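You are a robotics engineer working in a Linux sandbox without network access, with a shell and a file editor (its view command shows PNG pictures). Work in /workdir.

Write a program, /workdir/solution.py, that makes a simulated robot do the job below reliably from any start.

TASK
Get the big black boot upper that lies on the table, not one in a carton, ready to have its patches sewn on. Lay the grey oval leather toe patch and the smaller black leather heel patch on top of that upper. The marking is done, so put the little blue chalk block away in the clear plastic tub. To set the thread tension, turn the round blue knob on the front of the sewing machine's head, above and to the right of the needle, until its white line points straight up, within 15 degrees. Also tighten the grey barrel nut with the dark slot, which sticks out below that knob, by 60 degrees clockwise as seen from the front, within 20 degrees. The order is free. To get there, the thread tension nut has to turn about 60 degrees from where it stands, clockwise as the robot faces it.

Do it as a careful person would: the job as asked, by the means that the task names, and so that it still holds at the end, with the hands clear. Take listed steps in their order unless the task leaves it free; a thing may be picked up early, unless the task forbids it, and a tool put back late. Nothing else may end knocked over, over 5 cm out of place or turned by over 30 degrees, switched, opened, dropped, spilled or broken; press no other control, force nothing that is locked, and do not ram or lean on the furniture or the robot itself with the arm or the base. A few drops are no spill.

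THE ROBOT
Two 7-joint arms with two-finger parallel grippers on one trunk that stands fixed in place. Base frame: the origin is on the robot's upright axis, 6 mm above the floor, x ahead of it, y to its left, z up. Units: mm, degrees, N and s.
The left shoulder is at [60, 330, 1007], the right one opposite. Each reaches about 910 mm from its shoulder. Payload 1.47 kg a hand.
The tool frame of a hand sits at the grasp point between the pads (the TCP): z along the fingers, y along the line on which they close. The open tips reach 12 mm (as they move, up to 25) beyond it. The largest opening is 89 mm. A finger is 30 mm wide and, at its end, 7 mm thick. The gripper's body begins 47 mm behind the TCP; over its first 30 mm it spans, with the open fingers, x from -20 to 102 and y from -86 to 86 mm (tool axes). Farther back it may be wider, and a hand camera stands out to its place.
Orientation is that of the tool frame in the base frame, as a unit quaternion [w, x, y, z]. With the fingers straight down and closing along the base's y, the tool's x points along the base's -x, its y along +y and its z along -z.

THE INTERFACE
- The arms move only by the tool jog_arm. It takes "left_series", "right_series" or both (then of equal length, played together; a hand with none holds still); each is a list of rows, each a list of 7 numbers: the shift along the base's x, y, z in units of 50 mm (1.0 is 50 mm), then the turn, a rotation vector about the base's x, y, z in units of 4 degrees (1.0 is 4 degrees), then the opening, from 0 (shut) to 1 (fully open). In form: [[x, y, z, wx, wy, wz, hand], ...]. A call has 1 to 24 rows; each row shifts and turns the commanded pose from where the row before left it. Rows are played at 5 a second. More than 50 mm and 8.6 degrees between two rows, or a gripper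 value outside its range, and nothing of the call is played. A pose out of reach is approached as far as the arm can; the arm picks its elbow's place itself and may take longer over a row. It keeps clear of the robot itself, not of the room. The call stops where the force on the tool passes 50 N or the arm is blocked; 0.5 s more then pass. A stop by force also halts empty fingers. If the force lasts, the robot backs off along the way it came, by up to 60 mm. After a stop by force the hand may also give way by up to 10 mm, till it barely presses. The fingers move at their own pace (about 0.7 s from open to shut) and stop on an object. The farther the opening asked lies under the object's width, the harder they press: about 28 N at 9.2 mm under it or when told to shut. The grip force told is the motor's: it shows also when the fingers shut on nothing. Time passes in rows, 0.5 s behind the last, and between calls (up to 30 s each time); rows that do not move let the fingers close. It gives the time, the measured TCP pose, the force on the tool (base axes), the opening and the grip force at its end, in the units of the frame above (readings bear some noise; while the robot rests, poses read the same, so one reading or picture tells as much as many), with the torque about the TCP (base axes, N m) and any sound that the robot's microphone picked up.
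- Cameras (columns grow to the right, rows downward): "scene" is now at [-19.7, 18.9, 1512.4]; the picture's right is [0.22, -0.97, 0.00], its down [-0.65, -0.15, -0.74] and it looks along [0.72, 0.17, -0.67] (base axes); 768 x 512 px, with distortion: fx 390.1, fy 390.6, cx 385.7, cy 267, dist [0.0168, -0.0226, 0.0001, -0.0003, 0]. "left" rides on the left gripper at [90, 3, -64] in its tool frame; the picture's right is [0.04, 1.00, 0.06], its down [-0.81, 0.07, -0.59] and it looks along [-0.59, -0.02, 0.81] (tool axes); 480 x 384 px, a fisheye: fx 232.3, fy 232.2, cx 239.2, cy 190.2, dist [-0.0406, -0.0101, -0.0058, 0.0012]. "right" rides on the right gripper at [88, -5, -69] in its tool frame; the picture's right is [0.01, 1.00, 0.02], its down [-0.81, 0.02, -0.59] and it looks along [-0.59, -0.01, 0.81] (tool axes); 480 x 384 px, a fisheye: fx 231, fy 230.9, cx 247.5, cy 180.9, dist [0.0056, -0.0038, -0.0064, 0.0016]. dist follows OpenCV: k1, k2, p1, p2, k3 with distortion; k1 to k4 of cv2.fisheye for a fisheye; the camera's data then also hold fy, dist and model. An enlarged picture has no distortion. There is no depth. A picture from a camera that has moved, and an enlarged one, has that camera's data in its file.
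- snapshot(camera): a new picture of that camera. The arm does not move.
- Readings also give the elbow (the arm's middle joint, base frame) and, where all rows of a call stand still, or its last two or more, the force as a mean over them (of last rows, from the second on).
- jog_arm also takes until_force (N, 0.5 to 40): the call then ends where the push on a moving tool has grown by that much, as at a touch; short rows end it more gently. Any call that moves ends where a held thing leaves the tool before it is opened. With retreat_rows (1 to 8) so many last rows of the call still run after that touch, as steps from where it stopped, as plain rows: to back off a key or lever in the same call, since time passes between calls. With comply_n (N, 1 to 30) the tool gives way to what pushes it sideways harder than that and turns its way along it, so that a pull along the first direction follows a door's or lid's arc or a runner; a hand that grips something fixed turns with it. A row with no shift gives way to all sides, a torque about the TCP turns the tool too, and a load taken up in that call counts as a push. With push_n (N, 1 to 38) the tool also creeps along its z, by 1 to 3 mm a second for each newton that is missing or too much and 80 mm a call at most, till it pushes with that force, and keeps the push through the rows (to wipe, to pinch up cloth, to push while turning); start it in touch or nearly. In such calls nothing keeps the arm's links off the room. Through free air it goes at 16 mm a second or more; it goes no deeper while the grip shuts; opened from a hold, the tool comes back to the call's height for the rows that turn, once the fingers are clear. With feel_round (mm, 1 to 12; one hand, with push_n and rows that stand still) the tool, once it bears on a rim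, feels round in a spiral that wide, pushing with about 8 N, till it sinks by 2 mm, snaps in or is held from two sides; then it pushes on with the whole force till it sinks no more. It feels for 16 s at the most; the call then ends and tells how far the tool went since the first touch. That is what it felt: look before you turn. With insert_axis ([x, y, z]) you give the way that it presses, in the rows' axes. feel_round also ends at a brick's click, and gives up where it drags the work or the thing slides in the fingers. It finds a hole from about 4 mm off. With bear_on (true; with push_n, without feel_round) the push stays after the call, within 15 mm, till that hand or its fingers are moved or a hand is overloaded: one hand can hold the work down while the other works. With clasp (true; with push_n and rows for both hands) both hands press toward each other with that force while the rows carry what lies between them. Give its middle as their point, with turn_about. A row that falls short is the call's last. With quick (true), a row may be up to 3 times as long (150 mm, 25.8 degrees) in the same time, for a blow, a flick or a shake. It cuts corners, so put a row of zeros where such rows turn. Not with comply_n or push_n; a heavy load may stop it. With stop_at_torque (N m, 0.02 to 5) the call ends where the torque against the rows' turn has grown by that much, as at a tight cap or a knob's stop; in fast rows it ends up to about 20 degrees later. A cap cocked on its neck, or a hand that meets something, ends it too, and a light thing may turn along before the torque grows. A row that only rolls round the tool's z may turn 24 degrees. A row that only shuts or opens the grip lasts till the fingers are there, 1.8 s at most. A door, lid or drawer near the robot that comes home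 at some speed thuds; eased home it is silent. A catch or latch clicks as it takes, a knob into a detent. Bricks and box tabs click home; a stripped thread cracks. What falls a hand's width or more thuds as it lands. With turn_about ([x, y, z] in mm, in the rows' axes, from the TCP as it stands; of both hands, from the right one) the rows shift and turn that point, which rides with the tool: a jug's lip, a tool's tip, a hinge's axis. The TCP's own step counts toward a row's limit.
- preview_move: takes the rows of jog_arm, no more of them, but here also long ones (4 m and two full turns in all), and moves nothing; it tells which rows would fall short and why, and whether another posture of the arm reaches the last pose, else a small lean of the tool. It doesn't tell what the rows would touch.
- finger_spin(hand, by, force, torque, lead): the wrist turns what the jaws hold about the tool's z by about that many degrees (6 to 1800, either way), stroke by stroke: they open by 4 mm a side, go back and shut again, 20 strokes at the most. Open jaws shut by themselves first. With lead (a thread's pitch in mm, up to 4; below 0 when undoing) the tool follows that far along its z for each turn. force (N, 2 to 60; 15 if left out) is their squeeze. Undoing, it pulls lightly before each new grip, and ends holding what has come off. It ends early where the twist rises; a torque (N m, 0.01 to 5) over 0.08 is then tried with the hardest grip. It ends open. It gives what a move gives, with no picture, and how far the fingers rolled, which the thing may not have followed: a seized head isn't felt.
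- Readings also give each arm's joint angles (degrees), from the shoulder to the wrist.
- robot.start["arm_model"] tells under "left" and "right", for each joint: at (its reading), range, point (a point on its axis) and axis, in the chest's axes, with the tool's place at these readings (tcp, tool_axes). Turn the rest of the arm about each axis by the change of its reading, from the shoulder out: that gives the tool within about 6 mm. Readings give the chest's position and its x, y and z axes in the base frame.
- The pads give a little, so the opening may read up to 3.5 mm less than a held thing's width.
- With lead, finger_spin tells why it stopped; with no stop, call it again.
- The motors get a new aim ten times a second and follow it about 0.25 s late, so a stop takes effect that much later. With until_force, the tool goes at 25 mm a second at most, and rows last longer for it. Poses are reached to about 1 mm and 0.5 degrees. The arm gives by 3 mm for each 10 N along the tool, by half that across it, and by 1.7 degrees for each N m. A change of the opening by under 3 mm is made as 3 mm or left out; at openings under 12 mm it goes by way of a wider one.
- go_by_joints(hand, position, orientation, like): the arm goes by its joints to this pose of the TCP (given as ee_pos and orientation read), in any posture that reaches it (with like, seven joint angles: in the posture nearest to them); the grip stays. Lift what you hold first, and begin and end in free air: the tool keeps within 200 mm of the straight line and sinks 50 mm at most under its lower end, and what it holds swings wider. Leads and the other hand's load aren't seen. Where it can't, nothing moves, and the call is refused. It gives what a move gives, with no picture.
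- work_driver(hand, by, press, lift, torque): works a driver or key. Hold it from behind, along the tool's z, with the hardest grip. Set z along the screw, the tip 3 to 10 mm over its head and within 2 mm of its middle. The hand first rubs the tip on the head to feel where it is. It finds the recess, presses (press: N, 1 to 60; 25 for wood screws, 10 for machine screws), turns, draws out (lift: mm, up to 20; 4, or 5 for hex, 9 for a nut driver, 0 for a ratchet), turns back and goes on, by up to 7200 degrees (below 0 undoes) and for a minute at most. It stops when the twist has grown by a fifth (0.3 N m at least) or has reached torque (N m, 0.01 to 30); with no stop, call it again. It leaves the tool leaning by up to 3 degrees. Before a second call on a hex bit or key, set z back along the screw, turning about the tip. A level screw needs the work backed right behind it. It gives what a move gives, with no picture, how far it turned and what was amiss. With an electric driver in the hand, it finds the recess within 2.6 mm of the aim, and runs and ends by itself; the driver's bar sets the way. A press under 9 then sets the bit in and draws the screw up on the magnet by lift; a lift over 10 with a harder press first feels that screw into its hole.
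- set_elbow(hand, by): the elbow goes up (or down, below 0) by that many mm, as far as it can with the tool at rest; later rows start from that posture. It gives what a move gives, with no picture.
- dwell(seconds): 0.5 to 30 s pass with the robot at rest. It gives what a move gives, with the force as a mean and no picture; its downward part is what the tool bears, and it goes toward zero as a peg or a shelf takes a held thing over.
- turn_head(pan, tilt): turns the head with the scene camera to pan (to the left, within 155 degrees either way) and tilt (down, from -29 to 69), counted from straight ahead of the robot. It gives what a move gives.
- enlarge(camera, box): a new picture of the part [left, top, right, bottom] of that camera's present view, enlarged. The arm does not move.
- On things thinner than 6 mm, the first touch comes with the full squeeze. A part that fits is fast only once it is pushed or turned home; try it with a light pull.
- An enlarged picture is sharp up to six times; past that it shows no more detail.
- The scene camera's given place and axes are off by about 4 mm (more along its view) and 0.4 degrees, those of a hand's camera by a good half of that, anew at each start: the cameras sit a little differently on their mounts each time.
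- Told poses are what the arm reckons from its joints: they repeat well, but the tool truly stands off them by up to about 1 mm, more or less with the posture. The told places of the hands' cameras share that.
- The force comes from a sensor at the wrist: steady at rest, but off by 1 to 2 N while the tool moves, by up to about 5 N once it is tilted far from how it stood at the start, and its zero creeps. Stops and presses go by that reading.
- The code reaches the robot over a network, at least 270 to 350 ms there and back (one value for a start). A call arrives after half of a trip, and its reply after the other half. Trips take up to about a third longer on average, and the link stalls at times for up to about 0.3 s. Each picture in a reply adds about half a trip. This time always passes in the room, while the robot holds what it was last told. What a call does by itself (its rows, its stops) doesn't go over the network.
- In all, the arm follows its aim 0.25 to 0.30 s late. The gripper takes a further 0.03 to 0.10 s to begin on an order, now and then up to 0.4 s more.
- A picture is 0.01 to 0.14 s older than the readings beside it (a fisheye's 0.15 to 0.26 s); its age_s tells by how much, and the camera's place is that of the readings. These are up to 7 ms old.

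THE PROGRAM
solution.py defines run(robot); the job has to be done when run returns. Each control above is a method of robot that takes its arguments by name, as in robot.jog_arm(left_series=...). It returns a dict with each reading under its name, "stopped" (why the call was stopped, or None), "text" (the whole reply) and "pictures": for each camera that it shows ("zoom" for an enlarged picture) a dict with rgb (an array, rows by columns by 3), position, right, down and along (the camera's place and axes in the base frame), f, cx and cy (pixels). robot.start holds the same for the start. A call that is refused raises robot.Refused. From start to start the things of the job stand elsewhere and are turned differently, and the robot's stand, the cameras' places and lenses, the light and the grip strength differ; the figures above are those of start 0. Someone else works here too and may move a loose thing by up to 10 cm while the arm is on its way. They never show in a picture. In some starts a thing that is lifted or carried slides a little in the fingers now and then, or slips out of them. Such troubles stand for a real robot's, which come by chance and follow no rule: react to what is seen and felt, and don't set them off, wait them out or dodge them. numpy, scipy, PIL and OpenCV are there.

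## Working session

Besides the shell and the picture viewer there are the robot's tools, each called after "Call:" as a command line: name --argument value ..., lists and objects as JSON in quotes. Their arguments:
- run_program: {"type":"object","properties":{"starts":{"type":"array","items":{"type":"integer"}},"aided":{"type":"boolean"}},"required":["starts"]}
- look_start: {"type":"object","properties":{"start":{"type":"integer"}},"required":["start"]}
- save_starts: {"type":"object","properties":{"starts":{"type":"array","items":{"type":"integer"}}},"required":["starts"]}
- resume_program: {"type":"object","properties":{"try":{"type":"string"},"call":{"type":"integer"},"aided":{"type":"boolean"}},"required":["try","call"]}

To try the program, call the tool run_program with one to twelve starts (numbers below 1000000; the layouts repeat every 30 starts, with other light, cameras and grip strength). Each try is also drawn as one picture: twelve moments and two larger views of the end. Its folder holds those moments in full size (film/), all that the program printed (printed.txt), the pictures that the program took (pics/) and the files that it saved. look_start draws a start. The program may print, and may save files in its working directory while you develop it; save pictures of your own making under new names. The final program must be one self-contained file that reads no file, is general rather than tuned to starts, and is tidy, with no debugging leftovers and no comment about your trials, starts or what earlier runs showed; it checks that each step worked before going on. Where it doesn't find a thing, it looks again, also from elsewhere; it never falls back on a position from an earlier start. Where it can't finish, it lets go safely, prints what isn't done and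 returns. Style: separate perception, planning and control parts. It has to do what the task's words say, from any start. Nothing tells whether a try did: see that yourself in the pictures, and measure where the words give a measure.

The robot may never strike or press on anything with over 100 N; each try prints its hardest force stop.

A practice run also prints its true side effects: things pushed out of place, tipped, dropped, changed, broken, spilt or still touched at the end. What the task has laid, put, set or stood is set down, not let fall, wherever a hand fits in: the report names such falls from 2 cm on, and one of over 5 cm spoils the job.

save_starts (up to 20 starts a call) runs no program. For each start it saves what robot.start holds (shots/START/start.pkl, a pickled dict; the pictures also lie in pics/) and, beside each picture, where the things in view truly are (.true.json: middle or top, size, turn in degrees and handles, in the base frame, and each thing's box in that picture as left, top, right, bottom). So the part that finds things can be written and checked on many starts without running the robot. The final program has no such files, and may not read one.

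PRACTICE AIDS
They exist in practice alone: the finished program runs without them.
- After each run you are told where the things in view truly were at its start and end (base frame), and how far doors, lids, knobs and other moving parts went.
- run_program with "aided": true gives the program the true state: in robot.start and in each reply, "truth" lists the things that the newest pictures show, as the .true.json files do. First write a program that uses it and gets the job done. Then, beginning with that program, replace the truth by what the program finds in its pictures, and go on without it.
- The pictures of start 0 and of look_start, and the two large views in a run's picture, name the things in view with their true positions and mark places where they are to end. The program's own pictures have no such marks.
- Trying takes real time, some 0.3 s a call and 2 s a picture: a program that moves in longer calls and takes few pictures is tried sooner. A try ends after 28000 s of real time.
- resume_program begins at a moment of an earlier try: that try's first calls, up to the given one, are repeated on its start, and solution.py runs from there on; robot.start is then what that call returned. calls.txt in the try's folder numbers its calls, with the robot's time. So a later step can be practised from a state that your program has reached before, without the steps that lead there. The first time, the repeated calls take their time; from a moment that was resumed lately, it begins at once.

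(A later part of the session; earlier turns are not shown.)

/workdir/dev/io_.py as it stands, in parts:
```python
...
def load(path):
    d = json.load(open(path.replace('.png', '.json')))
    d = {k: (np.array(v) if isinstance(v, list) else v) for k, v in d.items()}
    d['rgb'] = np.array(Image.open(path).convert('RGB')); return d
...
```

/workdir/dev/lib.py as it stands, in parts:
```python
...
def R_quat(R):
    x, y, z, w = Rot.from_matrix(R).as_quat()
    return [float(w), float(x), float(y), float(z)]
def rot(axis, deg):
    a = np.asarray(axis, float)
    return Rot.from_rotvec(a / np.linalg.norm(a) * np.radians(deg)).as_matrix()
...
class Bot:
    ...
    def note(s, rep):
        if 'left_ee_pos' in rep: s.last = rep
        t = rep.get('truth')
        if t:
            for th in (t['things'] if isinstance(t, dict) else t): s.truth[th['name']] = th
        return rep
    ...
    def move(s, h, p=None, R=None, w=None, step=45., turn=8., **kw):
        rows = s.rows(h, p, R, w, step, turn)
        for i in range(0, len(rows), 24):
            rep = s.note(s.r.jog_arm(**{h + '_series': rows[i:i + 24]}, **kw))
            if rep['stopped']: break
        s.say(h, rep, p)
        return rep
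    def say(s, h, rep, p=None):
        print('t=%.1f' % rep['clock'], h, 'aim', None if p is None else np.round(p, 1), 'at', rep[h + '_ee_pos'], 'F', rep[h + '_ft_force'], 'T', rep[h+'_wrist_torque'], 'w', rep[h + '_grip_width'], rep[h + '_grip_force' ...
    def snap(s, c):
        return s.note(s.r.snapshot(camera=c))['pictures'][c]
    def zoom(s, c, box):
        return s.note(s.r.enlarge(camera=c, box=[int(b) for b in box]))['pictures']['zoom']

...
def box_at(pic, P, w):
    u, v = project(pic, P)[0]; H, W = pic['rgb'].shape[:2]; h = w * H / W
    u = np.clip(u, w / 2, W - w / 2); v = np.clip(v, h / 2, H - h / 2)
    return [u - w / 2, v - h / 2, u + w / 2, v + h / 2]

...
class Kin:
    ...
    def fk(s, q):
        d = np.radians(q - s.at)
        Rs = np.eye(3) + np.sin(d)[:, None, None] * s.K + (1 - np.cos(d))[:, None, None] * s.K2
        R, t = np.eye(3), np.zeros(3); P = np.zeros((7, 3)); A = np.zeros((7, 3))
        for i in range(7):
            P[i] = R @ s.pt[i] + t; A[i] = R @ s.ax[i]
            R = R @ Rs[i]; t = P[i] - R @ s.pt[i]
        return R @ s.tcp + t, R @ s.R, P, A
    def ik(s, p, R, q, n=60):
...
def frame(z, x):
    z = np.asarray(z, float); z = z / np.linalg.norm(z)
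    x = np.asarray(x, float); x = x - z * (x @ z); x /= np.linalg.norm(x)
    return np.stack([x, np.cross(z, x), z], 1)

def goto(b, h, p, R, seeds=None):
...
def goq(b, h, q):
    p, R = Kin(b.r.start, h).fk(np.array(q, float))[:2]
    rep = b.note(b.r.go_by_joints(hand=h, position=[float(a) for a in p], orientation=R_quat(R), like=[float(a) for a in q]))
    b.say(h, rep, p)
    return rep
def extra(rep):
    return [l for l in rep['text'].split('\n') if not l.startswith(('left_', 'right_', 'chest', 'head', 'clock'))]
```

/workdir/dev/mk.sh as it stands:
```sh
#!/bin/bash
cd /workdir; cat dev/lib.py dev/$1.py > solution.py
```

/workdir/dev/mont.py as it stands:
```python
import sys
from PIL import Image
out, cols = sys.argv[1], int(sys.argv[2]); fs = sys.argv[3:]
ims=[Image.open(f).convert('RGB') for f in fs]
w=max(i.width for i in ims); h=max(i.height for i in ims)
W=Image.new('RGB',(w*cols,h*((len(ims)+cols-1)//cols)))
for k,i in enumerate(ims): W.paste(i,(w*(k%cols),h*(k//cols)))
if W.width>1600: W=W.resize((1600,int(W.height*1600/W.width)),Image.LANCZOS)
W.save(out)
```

View /workdir/pics/m1.png

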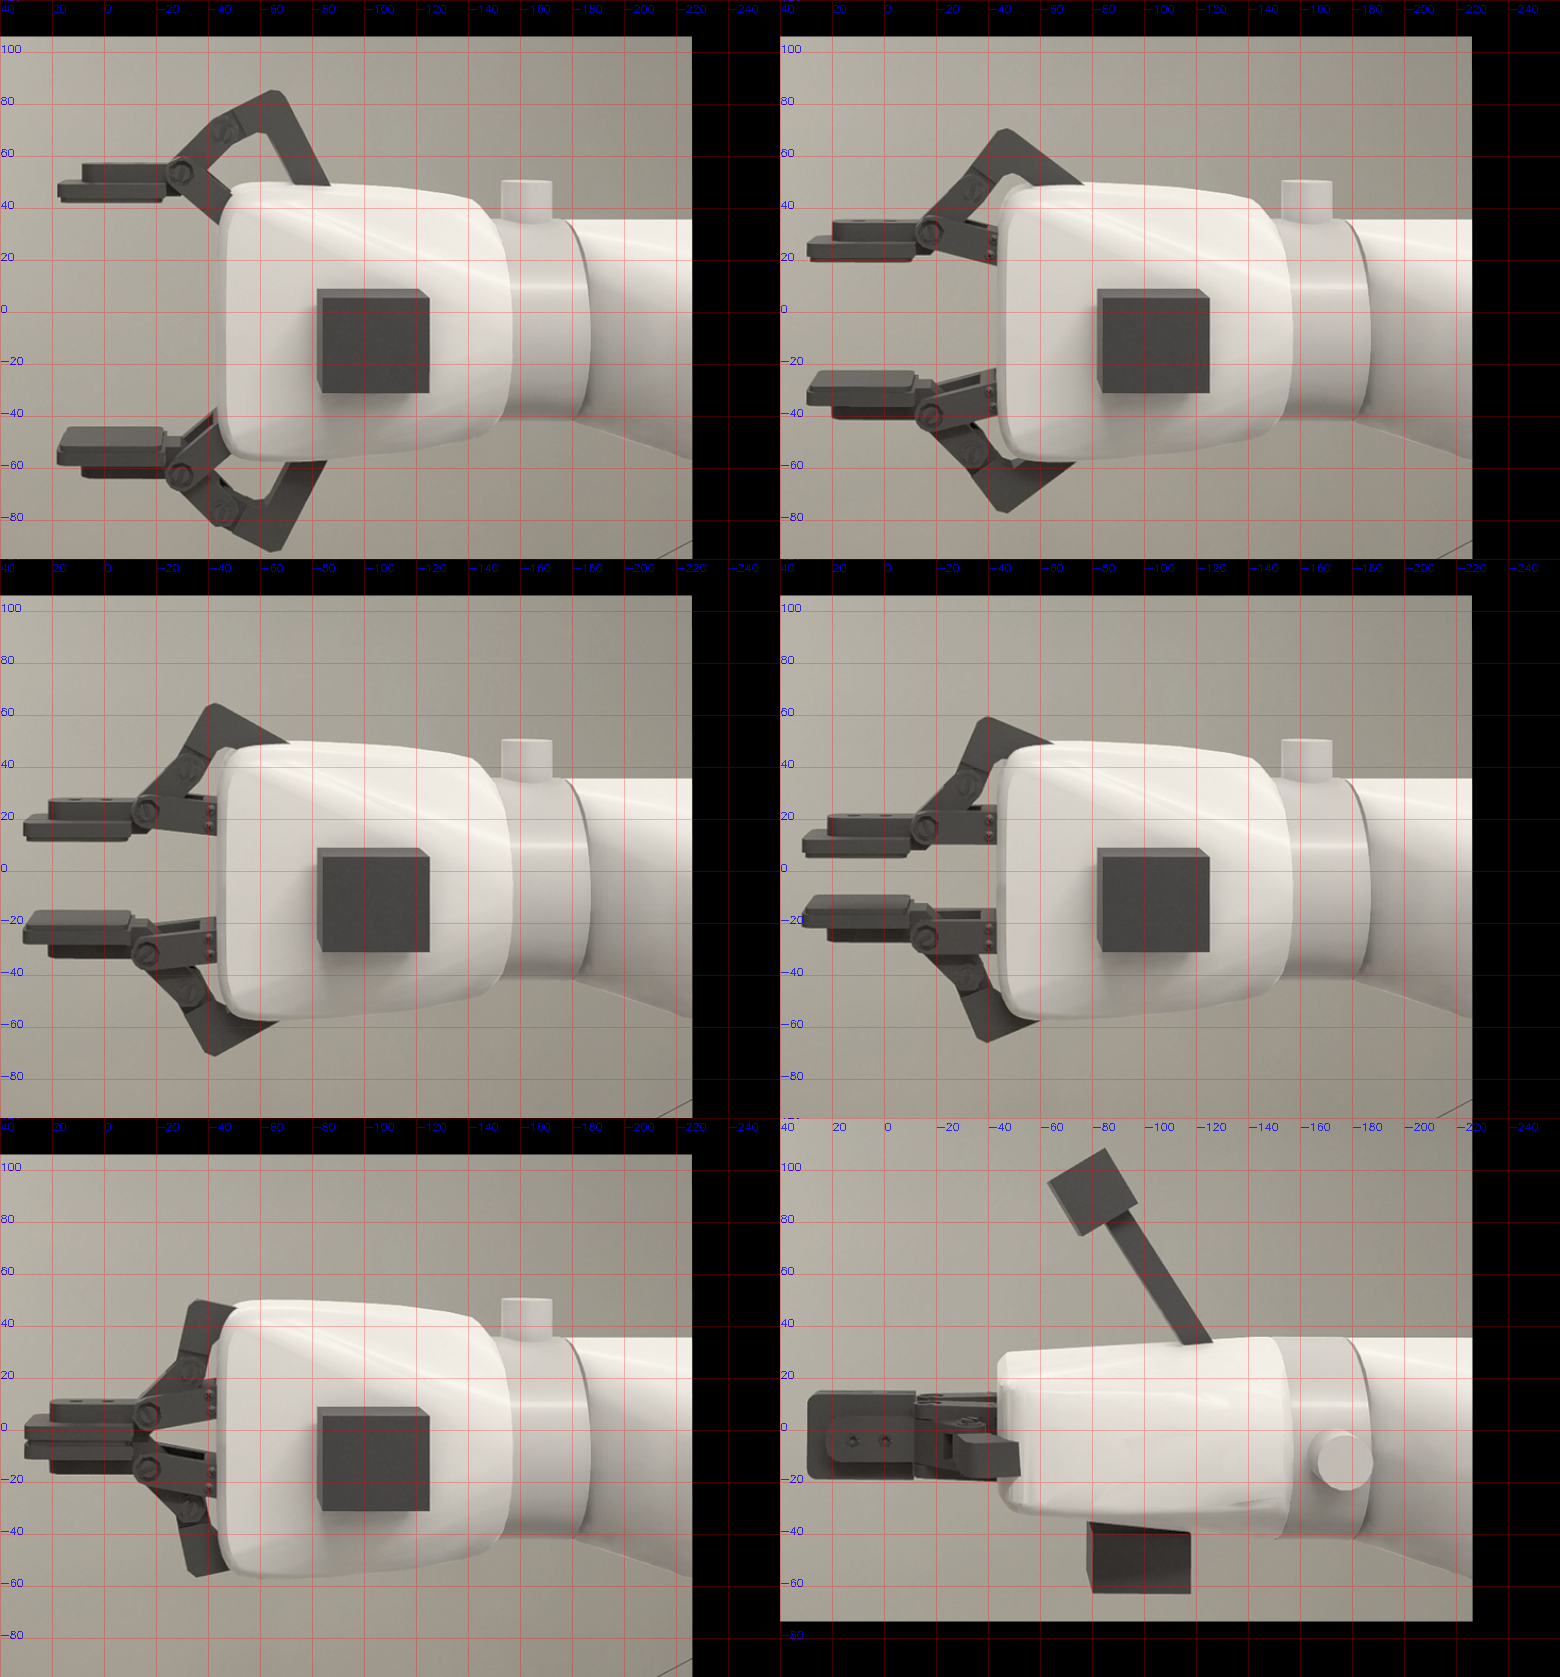

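View /workdir/pics/m2.png

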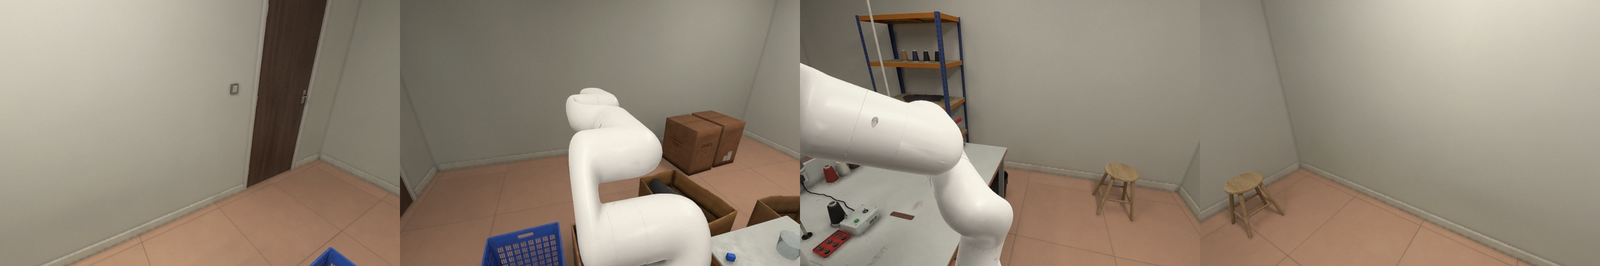

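```bash
cd /workdir && cat > dev/e5.py <<'E'
def run(robot):
    b = Bot(robot); T = dict(b.truth); h = 'right'
    goq(b, 'left', [-90, -20, 0, 110, 0, 90, -90])
    ax = np.array(T['thread tension nut']['axis']); ax /= np.linalg.norm(ax)
    R0 = frame(ax, Z)
    first = True
    for n, turn, face, depth in (('blue pre-tension knob', 70, 20, 11), ('thread tension nut', 60, 27, 15)):
        c = np.array(T[n]['pivot']) - face * ax
        view = c - 75 * ax - 88 * Z
        if first: goto(b, h, view - 80 * ax, R0); first = False
        b.move(h, view, R0, w=48)
        pic = b.snap(h); b.zoom(h, box_at(pic, c, 120))
        b.move(h, c - 45 * ax, rot(ax, -turn / 2) @ R0)
        b.move(h, c + (depth - 25.5) * ax, step=5, until_force=4)
        b.snap(h)
        b.move(h, w=0); b.say(h, b.note(robot.dwell(seconds=0.5)))
        b.snap(h); print('  now', b.truth[n]['now'])
        print(extra(b.move(h, None, rot(ax, turn / 2) @ R0, turn=5, stop_at_torque=1.0)))
        b.snap(h); print('  now', b.truth[n]['now'])
        b.move(h, w=48)
        b.move(h, c - 50 * ax, step=15)
        b.move(h, view, R0)
        b.zoom(h, box_at(pic, c, 120)); print('  now', b.truth[n]['now'])
E
dev/mk.sh e5
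```

```text
(no output)
```

Call:
run_program --starts '[0]' --aided true

```text
start 0: the program crashed; ended at 4 s after 2 calls; force stops 0; side effects: none; picture: runs/007_start0/film.png
truly, at the start (base frame, mm): grey toe patch middle [575.0, -267.0, 755.0], its own corners [[546.0, -313.0, 755.0], [612.0, -307.0, 755.0], [593.0, -223.0, 755.0], [548.0, -227.0, 755.0]], 100% lying open; boot upper at the machine middle [693.0, 175.0, 772.0], its own corners [[461.0, 227.0, 700.0], [459.0, -24.0, 714.0], [945.0, 115.0, 759.0], [821.0, 320.0, 755.0]], 93% lying open; black heel patch middle [574.0, -117.0, 755.0], its own corners [[544.0, -161.0, 755.0], [604.0, -161.0, 755.0], [595.0, -74.0, 755.0], [552.0, -74.0, 755.0]], 100% lying open; blue chalk holder middle [563.0, 478.0, 769.0], turned 151.0 degrees; clear tub middle [820.0, 437.0, 794.0], turned -152.0 degrees; blue pre-tension knob middle [665.0, -39.0, 1122.0], turned to -70.0 degrees (shut -90.0, open 90.0); thread tension nut middle [666.0, 8.0, 1051.0], turned to 0.0 degrees (shut -90.0, open 90.0); counter reset key middle [672.0, -260.0, 1114.0], slid to -0.0 (shut 0.0, open 2.0)
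truly, at the end (base frame, mm): grey toe patch middle [575.0, -267.0, 755.0], its own corners [[546.0, -313.0, 755.0], [612.0, -307.0, 755.0], [593.0, -223.0, 755.0], [548.0, -227.0, 755.0]], 100% lying open; boot upper at the machine middle [693.0, 175.0, 772.0], its own corners [[461.0, 227.0, 700.0], [459.0, -24.0, 714.0], [945.0, 115.0, 759.0], [821.0, 320.0, 755.0]], 93% lying open; black heel patch middle [574.0, -117.0, 755.0], its own corners [[544.0, -161.0, 755.0], [604.0, -161.0, 755.0], [595.0, -74.0, 755.0], [552.0, -74.0, 755.0]], 100% lying open; blue chalk holder middle [563.0, 478.0, 769.0], turned 151.0 degrees; clear tub middle [820.0, 437.0, 794.0], turned -152.0 degrees; blue pre-tension knob middle [665.0, -39.0, 1122.0], turned to -70.0 degrees (shut -90.0, open 90.0); thread tension nut middle [666.0, 8.0, 1051.0], turned to 0.0 degrees (shut -90.0, open 90.0); counter reset key middle [672.0, -260.0, 1114.0], slid to -0.0 (shut 0.0, open 2.0)
truly, parts that move: blue pre-tension knob turns from -90 (shut) to 90 (open) degrees: -70 at the start, -70 to -70 on the way, -70 at the end; thread tension nut turns from -90 (shut) to 90 (open) degrees: 0 at the start, 0 to 0 on the way, 0 at the end; counter reset key slides from 0 (shut) to 2 (open) mm: -0 at the start, -0 to -0 on the way, -0 at the end
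t=3.8 left aim [  59.9  697.5 1131. ] at [59.7, 697.1, 1131.1] F [-0.2, -0.5, -0.1] T [0.07, -0.03, -0.01] w 88.9 0.1 q [-86.2, -20.1, -3.0, 110.1, -0.9, 90.0, -89.1] stop None
ik [ 57.9  24.4   0.  134.1  59.2 -78.6 -18.3]
Traceback (most recent call last):
  File "solution.py", line 140, in run
    if first: goto(b, h, view - 80 * ax, R0); first = False
              ~~~~^^^^^^^^^^^^^^^^^^^^^^^^^^
  File "solution.py", line 120, in goto
    rep = b.note(b.r.go_by_joints(hand=h, position=[float(a) for a in p], orientation=R_quat(R), **kw))
                 ~~~~~~~~~~~~~~~~^^^^^^^^^^^^^^^^^^^^^^^^^^^^^^^^^^^^^^^^^^^^^^^^^^^^^^^^^^^^^^^^^^^^^
Refused: it found no way there; nothing moved
```

```bash
cd /workdir && cat > dev/k1.py <<'E'
import sys; sys.path.insert(0,'dev')
from lib import *
import pickle
np.set_printoptions(precision=1,suppress=True,linewidth=200)
d=pickle.load(open('shots/0/start.pkl','rb'))
k=Kin(d,'right')
for q in np.linspace(d['right_joint angles'],[57.9,24.4,0,134.1,59.2,-78.6,-18.3],11):
    p,R,P,A=k.fk(q); print(q,p,R[:,2],P[4])
E
python3 dev/k1.py
```

```text
[  40.9  -12.7    1.2   74.5    0.3  118.3 -137.8] [ 301.6 -108.6 1287.7] [-0. -0. -1.] [ 245.6 -159.3 1534.6]
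[  42.6   -9.     1.1   80.5    6.2   98.6 -125.9] [ 346.6  -17.4 1258.3] [ 0.1  0.2 -1. ] [ 280.6 -117.6 1487.1]
[  44.3   -5.3    1.    86.4   12.1   78.9 -113.9] [ 382.6   63.6 1231.8] [ 0.1  0.4 -0.9] [ 307.3  -79.7 1433. ]
[  46.    -1.6    0.8   92.4   18.    59.2 -102. ] [ 415.8  127.7 1206.6] [ 0.1  0.5 -0.8] [ 325.4  -46.8 1374.1]
[ 47.7   2.1   0.7  98.3  23.9  39.5 -90. ] [ 450.1  169.7 1179.9] [ 0.2  0.7 -0.7] [ 335.2  -20.2 1311.9]
[ 49.4   5.8   0.6 104.3  29.8  19.9 -78.1] [ 485.4  186.3 1149.1] [ 0.4  0.7 -0.6] [ 336.9   -0.5 1248. ]
[ 51.1   9.6   0.5 110.3  35.6   0.2 -66.1] [ 517.7  176.2 1114.5] [ 0.5  0.7 -0.5] [ 331.3   11.5 1184.3]
[ 52.8  13.3   0.4 116.2  41.5 -19.5 -54.2] [ 540.9  141.2 1079.4] [ 0.7  0.6 -0.4] [ 319.3   15.6 1122.3]
[ 54.5  17.    0.2 122.2  47.4 -39.2 -42.2] [ 548.5   86.6 1050.2] [ 0.9  0.4 -0.3] [ 301.7   11.6 1063.6]
[ 56.2  20.7   0.1 128.1  53.3 -58.9 -30.2] [ 536.1   21.9 1033.8] [ 1.   0.2 -0.2] [ 279.9   -0.3 1009.8]
[ 57.9  24.4   0.  134.1  59.2 -78.6 -18.3] [ 501.9  -40.9 1034.2] [ 1.  0. -0.] [254.9 -19.5 962. ]
```

```bash
cd /workdir && cat >> dev/lib.py <<'E'

def goq(b, h, q):
    k = Kin(b.r.start, h); q = np.array(q, float); q0 = np.array(b.last[h + '_joint angles'])
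    def ok(a, c):
        P = np.array([k.fk(x)[0] for x in np.linspace(a, c, 9)])
        return np.linalg.norm(P - np.linspace(P[0], P[-1], 9), axis=1).max() < 120 and P[:, 2].min() > min(P[0, 2], P[-1, 2]) - 30
    for n in range(1, 8):
        Q = np.linspace(q0, q, n + 1)
        if all(ok(a, c) for a, c in zip(Q, Q[1:])): break
    for x in Q[1:]:
        p, R = k.fk(x)[:2]
        rep = b.note(b.r.go_by_joints(hand=h, position=[float(a) for a in p], orientation=R_quat(R), like=[float(a) for a in x]))
        print('like', np.round(x, 1)); b.say(h, rep, p)
    return rep

def goto(b, h, p, R):
    k = Kin(b.r.start, h); p = np.asarray(p, float)
    d = p - 247 * R[:, 2] - k.pt[0]; az = np.degrees(np.arctan2(d[1], d[0])) * k.ax[0, 2]
    best = None
    for q5, q6 in ((0, 60), (0, -30), (90, 60), (-90, 60)):
        for q7 in (0, 120, -120):
            q = k.ik(p, R, [az, 0, 0, 110, q5, q6, q7])
            if q is not None:
                m = np.minimum(q - k.lo, k.hi - q)
                if m.min() > 0:
                    c = (1 / m).sum()
                    if best is None or c < best[0]: best = c, q
    return goq(b, h, best[1])
E
dev/mk.sh e5
```

```text
(no output)
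```

Call:
run_program --starts '[0]' --aided true

```text
start 0: the program ran to its end; ended at 52 s after 34 calls; force stops 0; side effects: none; picture: runs/008_start0/film.png
truly, at the start (base frame, mm): grey toe patch middle [575.0, -267.0, 755.0], its own corners [[546.0, -313.0, 755.0], [612.0, -307.0, 755.0], [593.0, -223.0, 755.0], [548.0, -227.0, 755.0]], 100% lying open; boot upper at the machine middle [693.0, 175.0, 772.0], its own corners [[461.0, 227.0, 700.0], [459.0, -24.0, 714.0], [945.0, 115.0, 759.0], [821.0, 320.0, 755.0]], 93% lying open; black heel patch middle [574.0, -117.0, 755.0], its own corners [[544.0, -161.0, 755.0], [604.0, -161.0, 755.0], [595.0, -74.0, 755.0], [552.0, -74.0, 755.0]], 100% lying open; blue chalk holder middle [563.0, 478.0, 769.0], turned 151.0 degrees; clear tub middle [820.0, 437.0, 794.0], turned -152.0 degrees; blue pre-tension knob middle [665.0, -39.0, 1122.0], turned to -70.0 degrees (shut -90.0, open 90.0); thread tension nut middle [666.0, 8.0, 1051.0], turned to 0.0 degrees (shut -90.0, open 90.0); counter reset key middle [672.0, -260.0, 1114.0], slid to -0.0 (shut 0.0, open 2.0)
truly, at the end (base frame, mm): grey toe patch middle [575.0, -267.0, 755.0], its own corners [[546.0, -313.0, 755.0], [612.0, -307.0, 755.0], [593.0, -223.0, 755.0], [548.0, -227.0, 755.0]], 100% lying open; boot upper at the machine middle [693.0, 175.0, 772.0], its own corners [[461.0, 227.0, 700.0], [459.0, -24.0, 714.0], [945.0, 115.0, 759.0], [821.0, 320.0, 755.0]], 93% lying open; black heel patch middle [574.0, -117.0, 755.0], its own corners [[544.0, -161.0, 755.0], [604.0, -161.0, 755.0], [595.0, -74.0, 755.0], [552.0, -74.0, 755.0]], 100% lying open; blue chalk holder middle [563.0, 478.0, 769.0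], turned 151.0 degrees; clear tub middle [820.0, 437.0, 794.0], turned -152.0 degrees; blue pre-tension knob middle [665.0, -39.0, 1122.0], turned to -0.3 degrees (shut -90.0, open 90.0); thread tension nut middle [666.0, 8.0, 1051.0], turned to 59.8 degrees (shut -90.0, open 90.0); large stitch key middle [691.0, 23.0, 1007.0], slid to -0.0 (shut 0.0, open 2.0); needle lamp key middle [691.0, 5.0, 1025.0], slid to -0.0 (shut 0.0, open 2.0); half-stitch key middle [691.0, 24.0, 1027.0], slid to -0.0 (shut 0.0, open 2.0); needle bar middle [717.0, 61.0, 1001.0], slid to -0.0 (shut 0.0, open 28.0); hook cover middle [729.0, 31.0, 920.0], turned to -0.0 degrees (shut 0.0, open 120.0); roller foot middle [717.0, 83.0, 951.0], turned to -0.0 degrees (shut 0.0, open 360.0); presser bar middle [722.0, 78.0, 981.0], slid to -0.0 (shut 0.0, open 12.0); boot buckle middle [627.0, 211.0, 806.0], turned -55.0 degrees; reverse lever middle [652.0, -265.0, 831.0], turned to -0.0 degrees (shut 0.0, open 14.0)
truly, parts that move: blue pre-tension knob turns from -90 (shut) to 90 (open) degrees: -70 at the start, -70 to -0.3 on the way, -0.3 at the end; thread tension nut turns from -90 (shut) to 90 (open) degrees: 0 at the start, 0 to 59.8 on the way, 59.8 at the end; counter reset key slides from 0 (shut) to 2 (open) mm: -0 at the start, -0 to -0 on the way, -0 at the end; back-tack key slides from 0 (shut) to 2 (open) mm: -0 at the start, -0 to -0 on the way, -0 at the end; power switch turns from -12 (shut) to 12 (open) degrees: 12 at the start, 12 to 12 on the way, 12 at the end; stitch length dial turns from -60 (shut) to 60 (open) degrees: 0 at the start, 0 to 0 on the way, 0 at the end; handwheel turns from 0 (shut) to 360 (open) degrees: 0 at the start, 0 to 0 on the way, 0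 at the end; large stitch key slides from 0 (shut) to 2 (open) mm: -0 at the start, -0 to -0 on the way, -0 at the end
 right aim None at [642.3, -39.2, 1122.2] F [0.4, -0.1, -0.1] T [-0.04, 0.15, 0.3] w 30.0 27.7 q [38.2, 5.4, -3.1, 116.6, -127.3, 45.5, 102.8] stop None
  now -70.0
t=25.9 right aim None at [642.3, -38.5, 1122.0] F [0.4, 2.8, 0.4] T [-0.17, 0.2, -0.32] w 30.0 27.7 q [35.0, 5.4, 0.2, 116.6, -127.8, 45.5, 172.8] stop None
["right joints allow a turn about the tool's z of: [0.0, -350.0]"]
  now -0.3
t=27.7 right aim None at [642.4, -39.8, 1122.4] F [0.2, -0.1, -0.3] T [-0.01, -0.04, 0.01] w 47.6 0.0 q [35.0, 5.3, 0.1, 116.6, -127.9, 45.4, 173.0] stop None
t=29.1 right aim [ 607.   -39.7 1122. ] at [606.4, -39.3, 1121.7] F [0.0, -0.3, 0.1] T [0.0, 0.02, 0.04] w 47.6 0.0 q [36.4, 0.0, 1.7, 123.1, -125.8, 48.1, 172.2] stop None
t=30.9 right aim [ 582.   -39.9 1034. ] at [582.4, -39.5, 1034.1] F [0.3, -0.1, 0.2] T [0.0, 0.04, 0.01] w 47.6 0.2 q [38.3, 5.4, 3.7, 131.4, -129.8, 59.4, 148.2] stop None
  now -0.3
t=33.4 right aim [577.   7. 963.] at [578.3, 6.0, 964.1] F [0.3, 0.1, -0.2] T [0.0, -0.02, -0.01] w 47.6 0.2 q [46.5, 18.8, 1.3, 126.3, -127.5, 67.6, 152.9] stop None
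t=36.8 right aim [ 607.     7.3 1051. ] at [605.7, 8.6, 1049.8] F [0.1, 0.0, -0.2] T [0.0, -0.03, -0.01] w 47.6 0.2 q [45.5, 11.9, -1.4, 120.4, -125.2, 57.7, 113.0] stop None
t=39.2 right aim [ 641.5    7.6 1051. ] at [641.6, 7.5, 1051.1] F [0.3, 0.2, -0.5] T [0.0, -0.06, -0.04] w 47.6 0.0 q [43.1, 16.2, -2.5, 114.2, -127.3, 54.3, 113.1] stop None
t=41.2 right aim None at [641.5, 7.8, 1051.3] F [0.6, 0.3, -0.2] T [-0.02, 0.06, 0.16] w 26.9 28.1 q [43.0, 16.0, -2.4, 114.1, -126.9, 53.7, 112.6] stop None
t=42.6 right aim None at [641.4, 7.8, 1051.3] F [1.1, 1.4, -0.3] T [-0.01, 0.0, 0.09] w 26.9 28.2 q [43.0, 16.0, -2.4, 114.1, -126.9, 53.7, 112.6] stop None
  now 0.0
t=46.5 right aim None at [641.2, 7.9, 1051.2] F [0.7, 2.2, 0.3] T [-0.1, 0.04, -0.13] w 26.9 27.7 q [38.0, 16.1, 3.1, 114.3, -127.5, 55.2, 172.0] stop None
["right joints allow a turn about the tool's z of: [0.0, -350.0]"]
  now 59.7
t=48.6 right aim None at [641.4, 7.4, 1051.1] F [0.2, -0.7, -0.1] T [0.0, -0.02, 0.1] w 47.6 0.1 q [38.0, 16.1, 3.1, 114.4, -127.7, 55.1, 172.2] stop None
t=50.1 right aim [ 602.     7.2 1051. ] at [602.7, 7.2, 1051.4] F [0.3, 0.0, -0.3] T [0.01, -0.02, -0.01] w 47.6 0.1 q [39.8, 11.2, 4.8, 121.2, -125.4, 58.4, 172.3] stop None
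t=51.9 right aim [577.   7. 963.] at [577.0, 6.4, 963.1] F [0.0, -0.1, -0.2] T [0.0, -0.02, 0.02] w 47.6 0.1 q [46.7, 18.9, 1.3, 126.4, -127.5, 67.8, 153.0] stop None
  now 59.8
```

```bash
cd /workdir && head -14 runs/008_start0/printed.txt | cut -c1-220; python3 dev/mont.py pics/m1.png 2 runs/008_start0/pics/*zoom.png; python3 dev/mont.py pics/m2.png 4 $(ls runs/008_start0/pics/*right.png | tail -8); cat $(ls runs/008_start0/pics/*zoom.json | head -1); cat $(ls runs/008_start0/pics/*right.json | head -2 | tail -1)
```

```text
like [ -16.8  -19.2  -10.    94.8   -3.4  103.7 -118.1]
t=2.3 left aim [ 357.7  507.7 1212.4] at [357.3, 507.9, 1212.0] F [-0.5, -0.3, -0.3] T [0.04, -0.07, 0.0] w 88.9 0.1 q [-16.1, -19.1, -10.8, 94.7, -3.4, 103.9, -117.9] stop None
like [-90. -20.   0. 110.   0.  90. -90.]
t=4.9 left aim [  59.9  697.5 1131. ] at [59.2, 697.4, 1131.0] F [-0.4, -0.7, 0.0] T [0.11, -0.06, 0.0] w 88.9 0.0 q [-85.8, -19.9, -3.4, 109.9, -1.0, 90.2, -89.0] stop None
like [ 46.1  -8.7   0.6 108.9 -60.6  91.8   4. ]
t=8.7 right aim [ 495.1 -184.5 1188. ] at [495.3, -184.5, 1187.9] F [0.1, 0.1, -0.5] T [-0.05, -0.03, -0.02] w 88.9 0.0 q [41.2, -8.6, 5.0, 108.9, -60.2, 91.3, 3.8] stop None
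like [  51.3   -4.6   -0.   143.4 -121.6   65.4  145.8]
t=12.5 right aim [ 502.   -40.8 1034. ] at [501.4, -40.4, 1033.7] F [0.3, -0.3, 0.1] T [0.01, 0.02, 0.04] w 88.9 0.1 q [47.4, -4.5, 4.1, 143.4, -121.3, 65.4, 146.0] stop None
t=13.8 right aim [ 582.   -39.9 1034. ] at [582.9, -39.9, 1034.1] F [0.2, -0.1, -0.2] T [0.0, -0.03, 0.04] w 48.4 0.2 q [42.1, 5.3, -0.2, 131.3, -129.7, 59.0, 148.1] stop None
t=16.6 right aim [ 612.   -39.6 1122. ] at [612.0, -39.8, 1121.9] F [0.5, -0.4, -0.2] T [-0.01, -0.02, 0.05] w 48.4 0.1 q [39.7, 0.8, -2.1, 122.1, -125.6, 47.8, 102.1] stop None
t=18.8 right aim [ 642.5  -39.3 1122. ] at [642.4, -39.4, 1121.8] F [0.0, 0.0, 0.0] T [-0.01, 0.0, 0.0] w 48.4 0.1 q [38.1, 5.3, -3.1, 116.6, -127.3, 45.4, 103.0] stop None
t=20.5 right aim None at [642.3, -39.2, 1122.2] F [0.2, 1.0, -0.4] T [-0.05, -0.3, -0.4] w 30.0 28.1 q [38.2, 5.3, -3.1, 116.6, -127.4, 45.5, 102.8] stop None
t=21.8 right aim None at [642.3, -39.2, 1122.2] F [0.4, -0.1, -0.1] T [-0.04, 0.15, 0.3] w 30.0 27.7 q [38.2, 5.4, -3.1, 116.6, -127.3, 45.5, 102.8] stop None
  now -70.0
{"position": [513.4, -35.5, 1122.6], "right": [0.0319, -0.9994, 0.0127], "down": [-0.5843, -0.0289, -0.8111], "along": [0.8109, 0.0185, -0.5848], "f": 700.1, "cx": 182.5, "cy": 740.7, "age_s": 0.191}{"position": [513.6, -35.4, 1122.5], "right": [0.0317, -0.9994, 0.0128], "down": [-0.5842, -0.0288, -0.8111], "along": [0.8109, 0.0182, -0.5848], "f": 231.0, "cx": 247.5, "cy": 180.9, "fy": 230.9, "dist": [0.0056, -0.0038, -0.0064, 0.0016], "model": "fisheye", "age_s": 0.199}
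```

View /workdir/pics/m1.png

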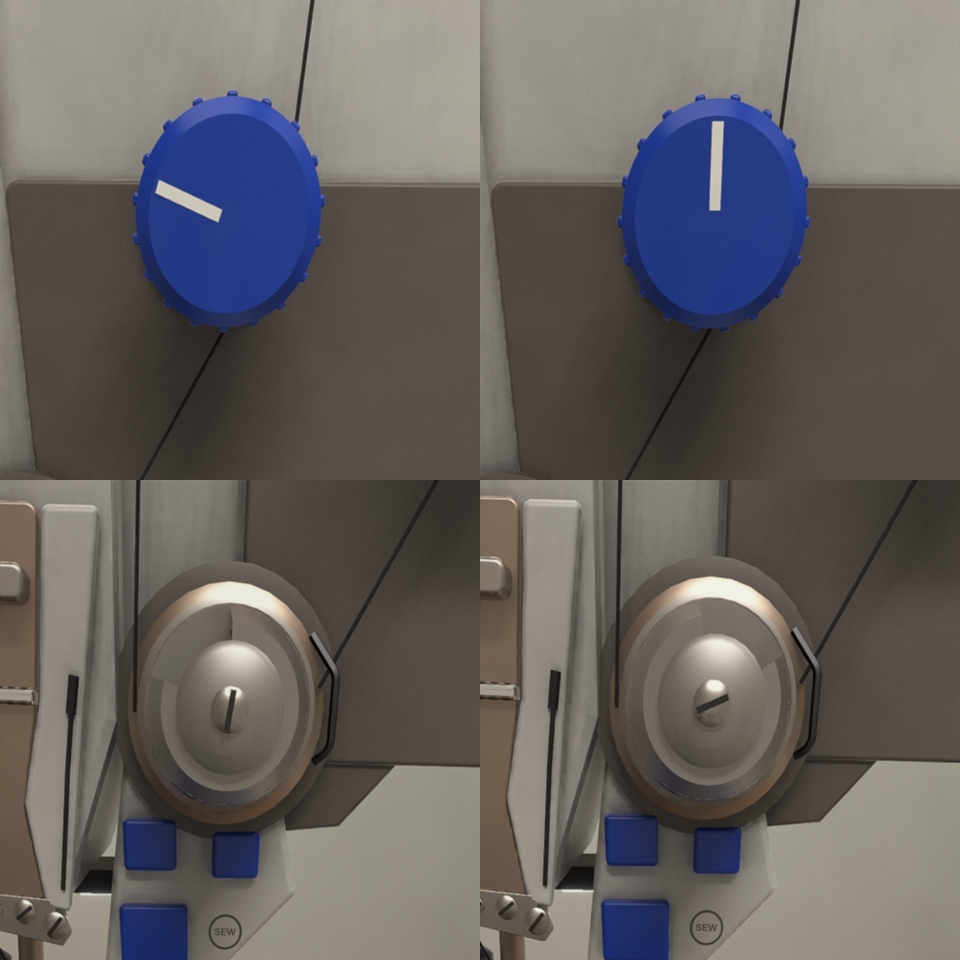

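View /workdir/pics/m2.png

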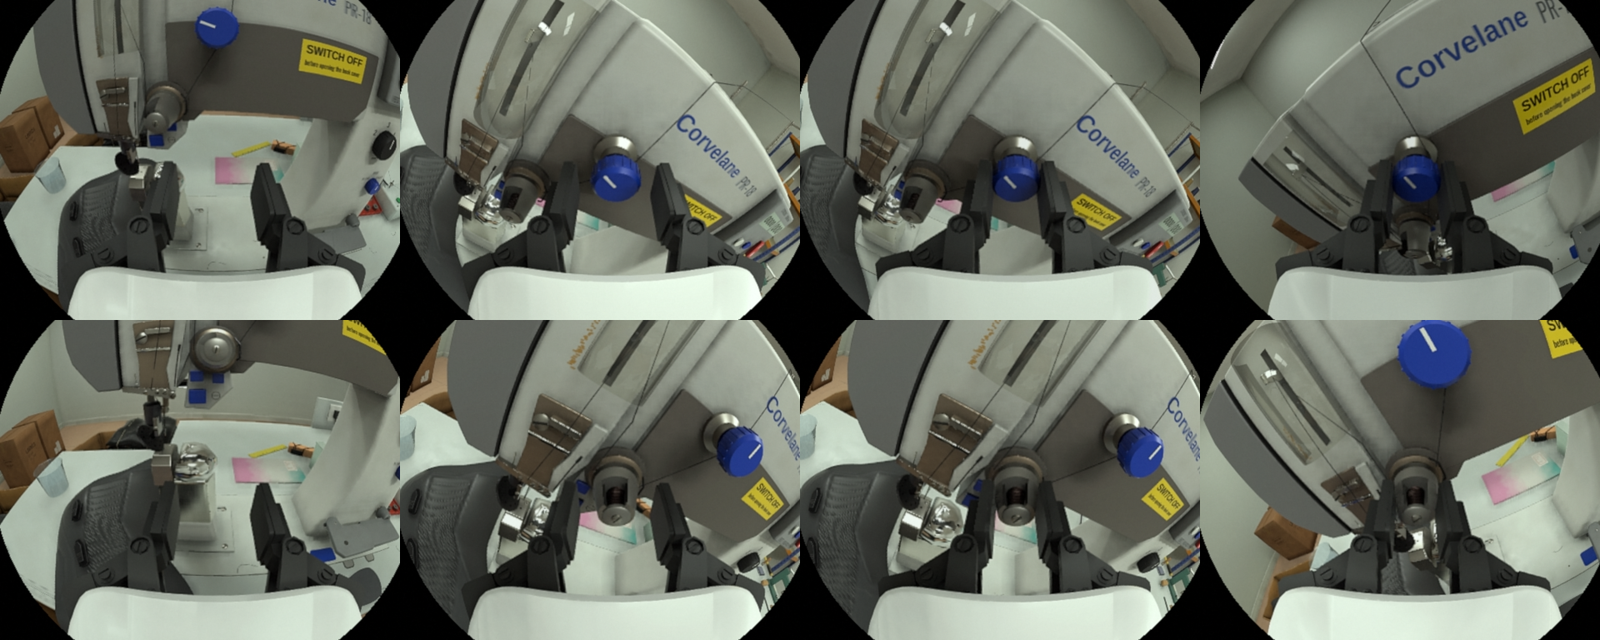

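```bash
cd /workdir && cat > dev/e6.py <<'E'
import pickle
def run(robot):
    b = Bot(robot); T = dict(b.truth); D = {'start': {k: v for k, v in robot.start.items() if k != 'pictures'}}
    u = np.array(T['boot upper at the machine']['own_corners']); v = u[2] - u[1]
    yaw = np.degrees(np.arctan2(v[1], v[0]) - np.arctan2(139, 486) + 0.01)
    M = rot(Z, yaw); o = np.array(T['blue pre-tension knob']['pivot']) - 368 * Z
    W = lambda *p: o + M @ np.array(p, float)
    D['yaw'], D['o'] = yaw, o
    pan = robot.start['head pan, tilt'][0]
    try:
        goq(b, 'left', [-(pan + 85), -15, 0, 105, 0, 90, -60])
        goq(b, 'right', [pan - 80, -15, 0, 105, 0, 90, -60])
        pic = D['scene'] = b.snap('scene')
        D['z_machine'] = b.zoom('scene', box_at(pic, W(0, -150, 220), 300))
        D['z_patches'] = b.zoom('scene', box_at(pic, W(-50, 30, 0), 340))
        D['z_left'] = b.zoom('scene', box_at(pic, W(80, 510, 30), 230))
        R = M @ frame([np.sin(.66), 0, -np.cos(.66)], X)
        goto(b, 'left', W(-80, 500, 330), R)
        pic = D['over'] = b.snap('left')
        D['z_chalk'] = b.zoom('left', box_at(pic, T['blue chalk holder']['centre'], 80))
        D['z_tub'] = b.zoom('left', box_at(pic, T['clear tub']['centre'], 130))
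        h = 'left' if yaw > 25 else 'right'
        if h == 'right': goq(b, 'left', [-(pan + 85), -15, 0, 105, 0, 90, -60])
        R0 = M @ frame(X, Z)
        goto(b, h, W(-105, 0, 368 - 88), R0)
        pic = D['front1'] = b.snap(h)
        D['knob1'] = b.zoom(h, box_at(pic, W(-20, 0, 368), 110)); D['nut1'] = b.zoom(h, box_at(pic, W(-25, 46, 297), 90))
        b.move(h, W(-105, 46, 297 - 88), R0)
        pic = D['front2'] = b.snap(h)
        D['nut2'] = b.zoom(h, box_at(pic, W(-25, 46, 297), 90))
    except robot.Refused as e:
        print('REFUSED', e)
    D['truth'] = b.truth
    pickle.dump(D, open('data.pkl', 'wb'))
    print('\n' * 3000)
E
dev/mk.sh e6
```

```text
(no output)
```

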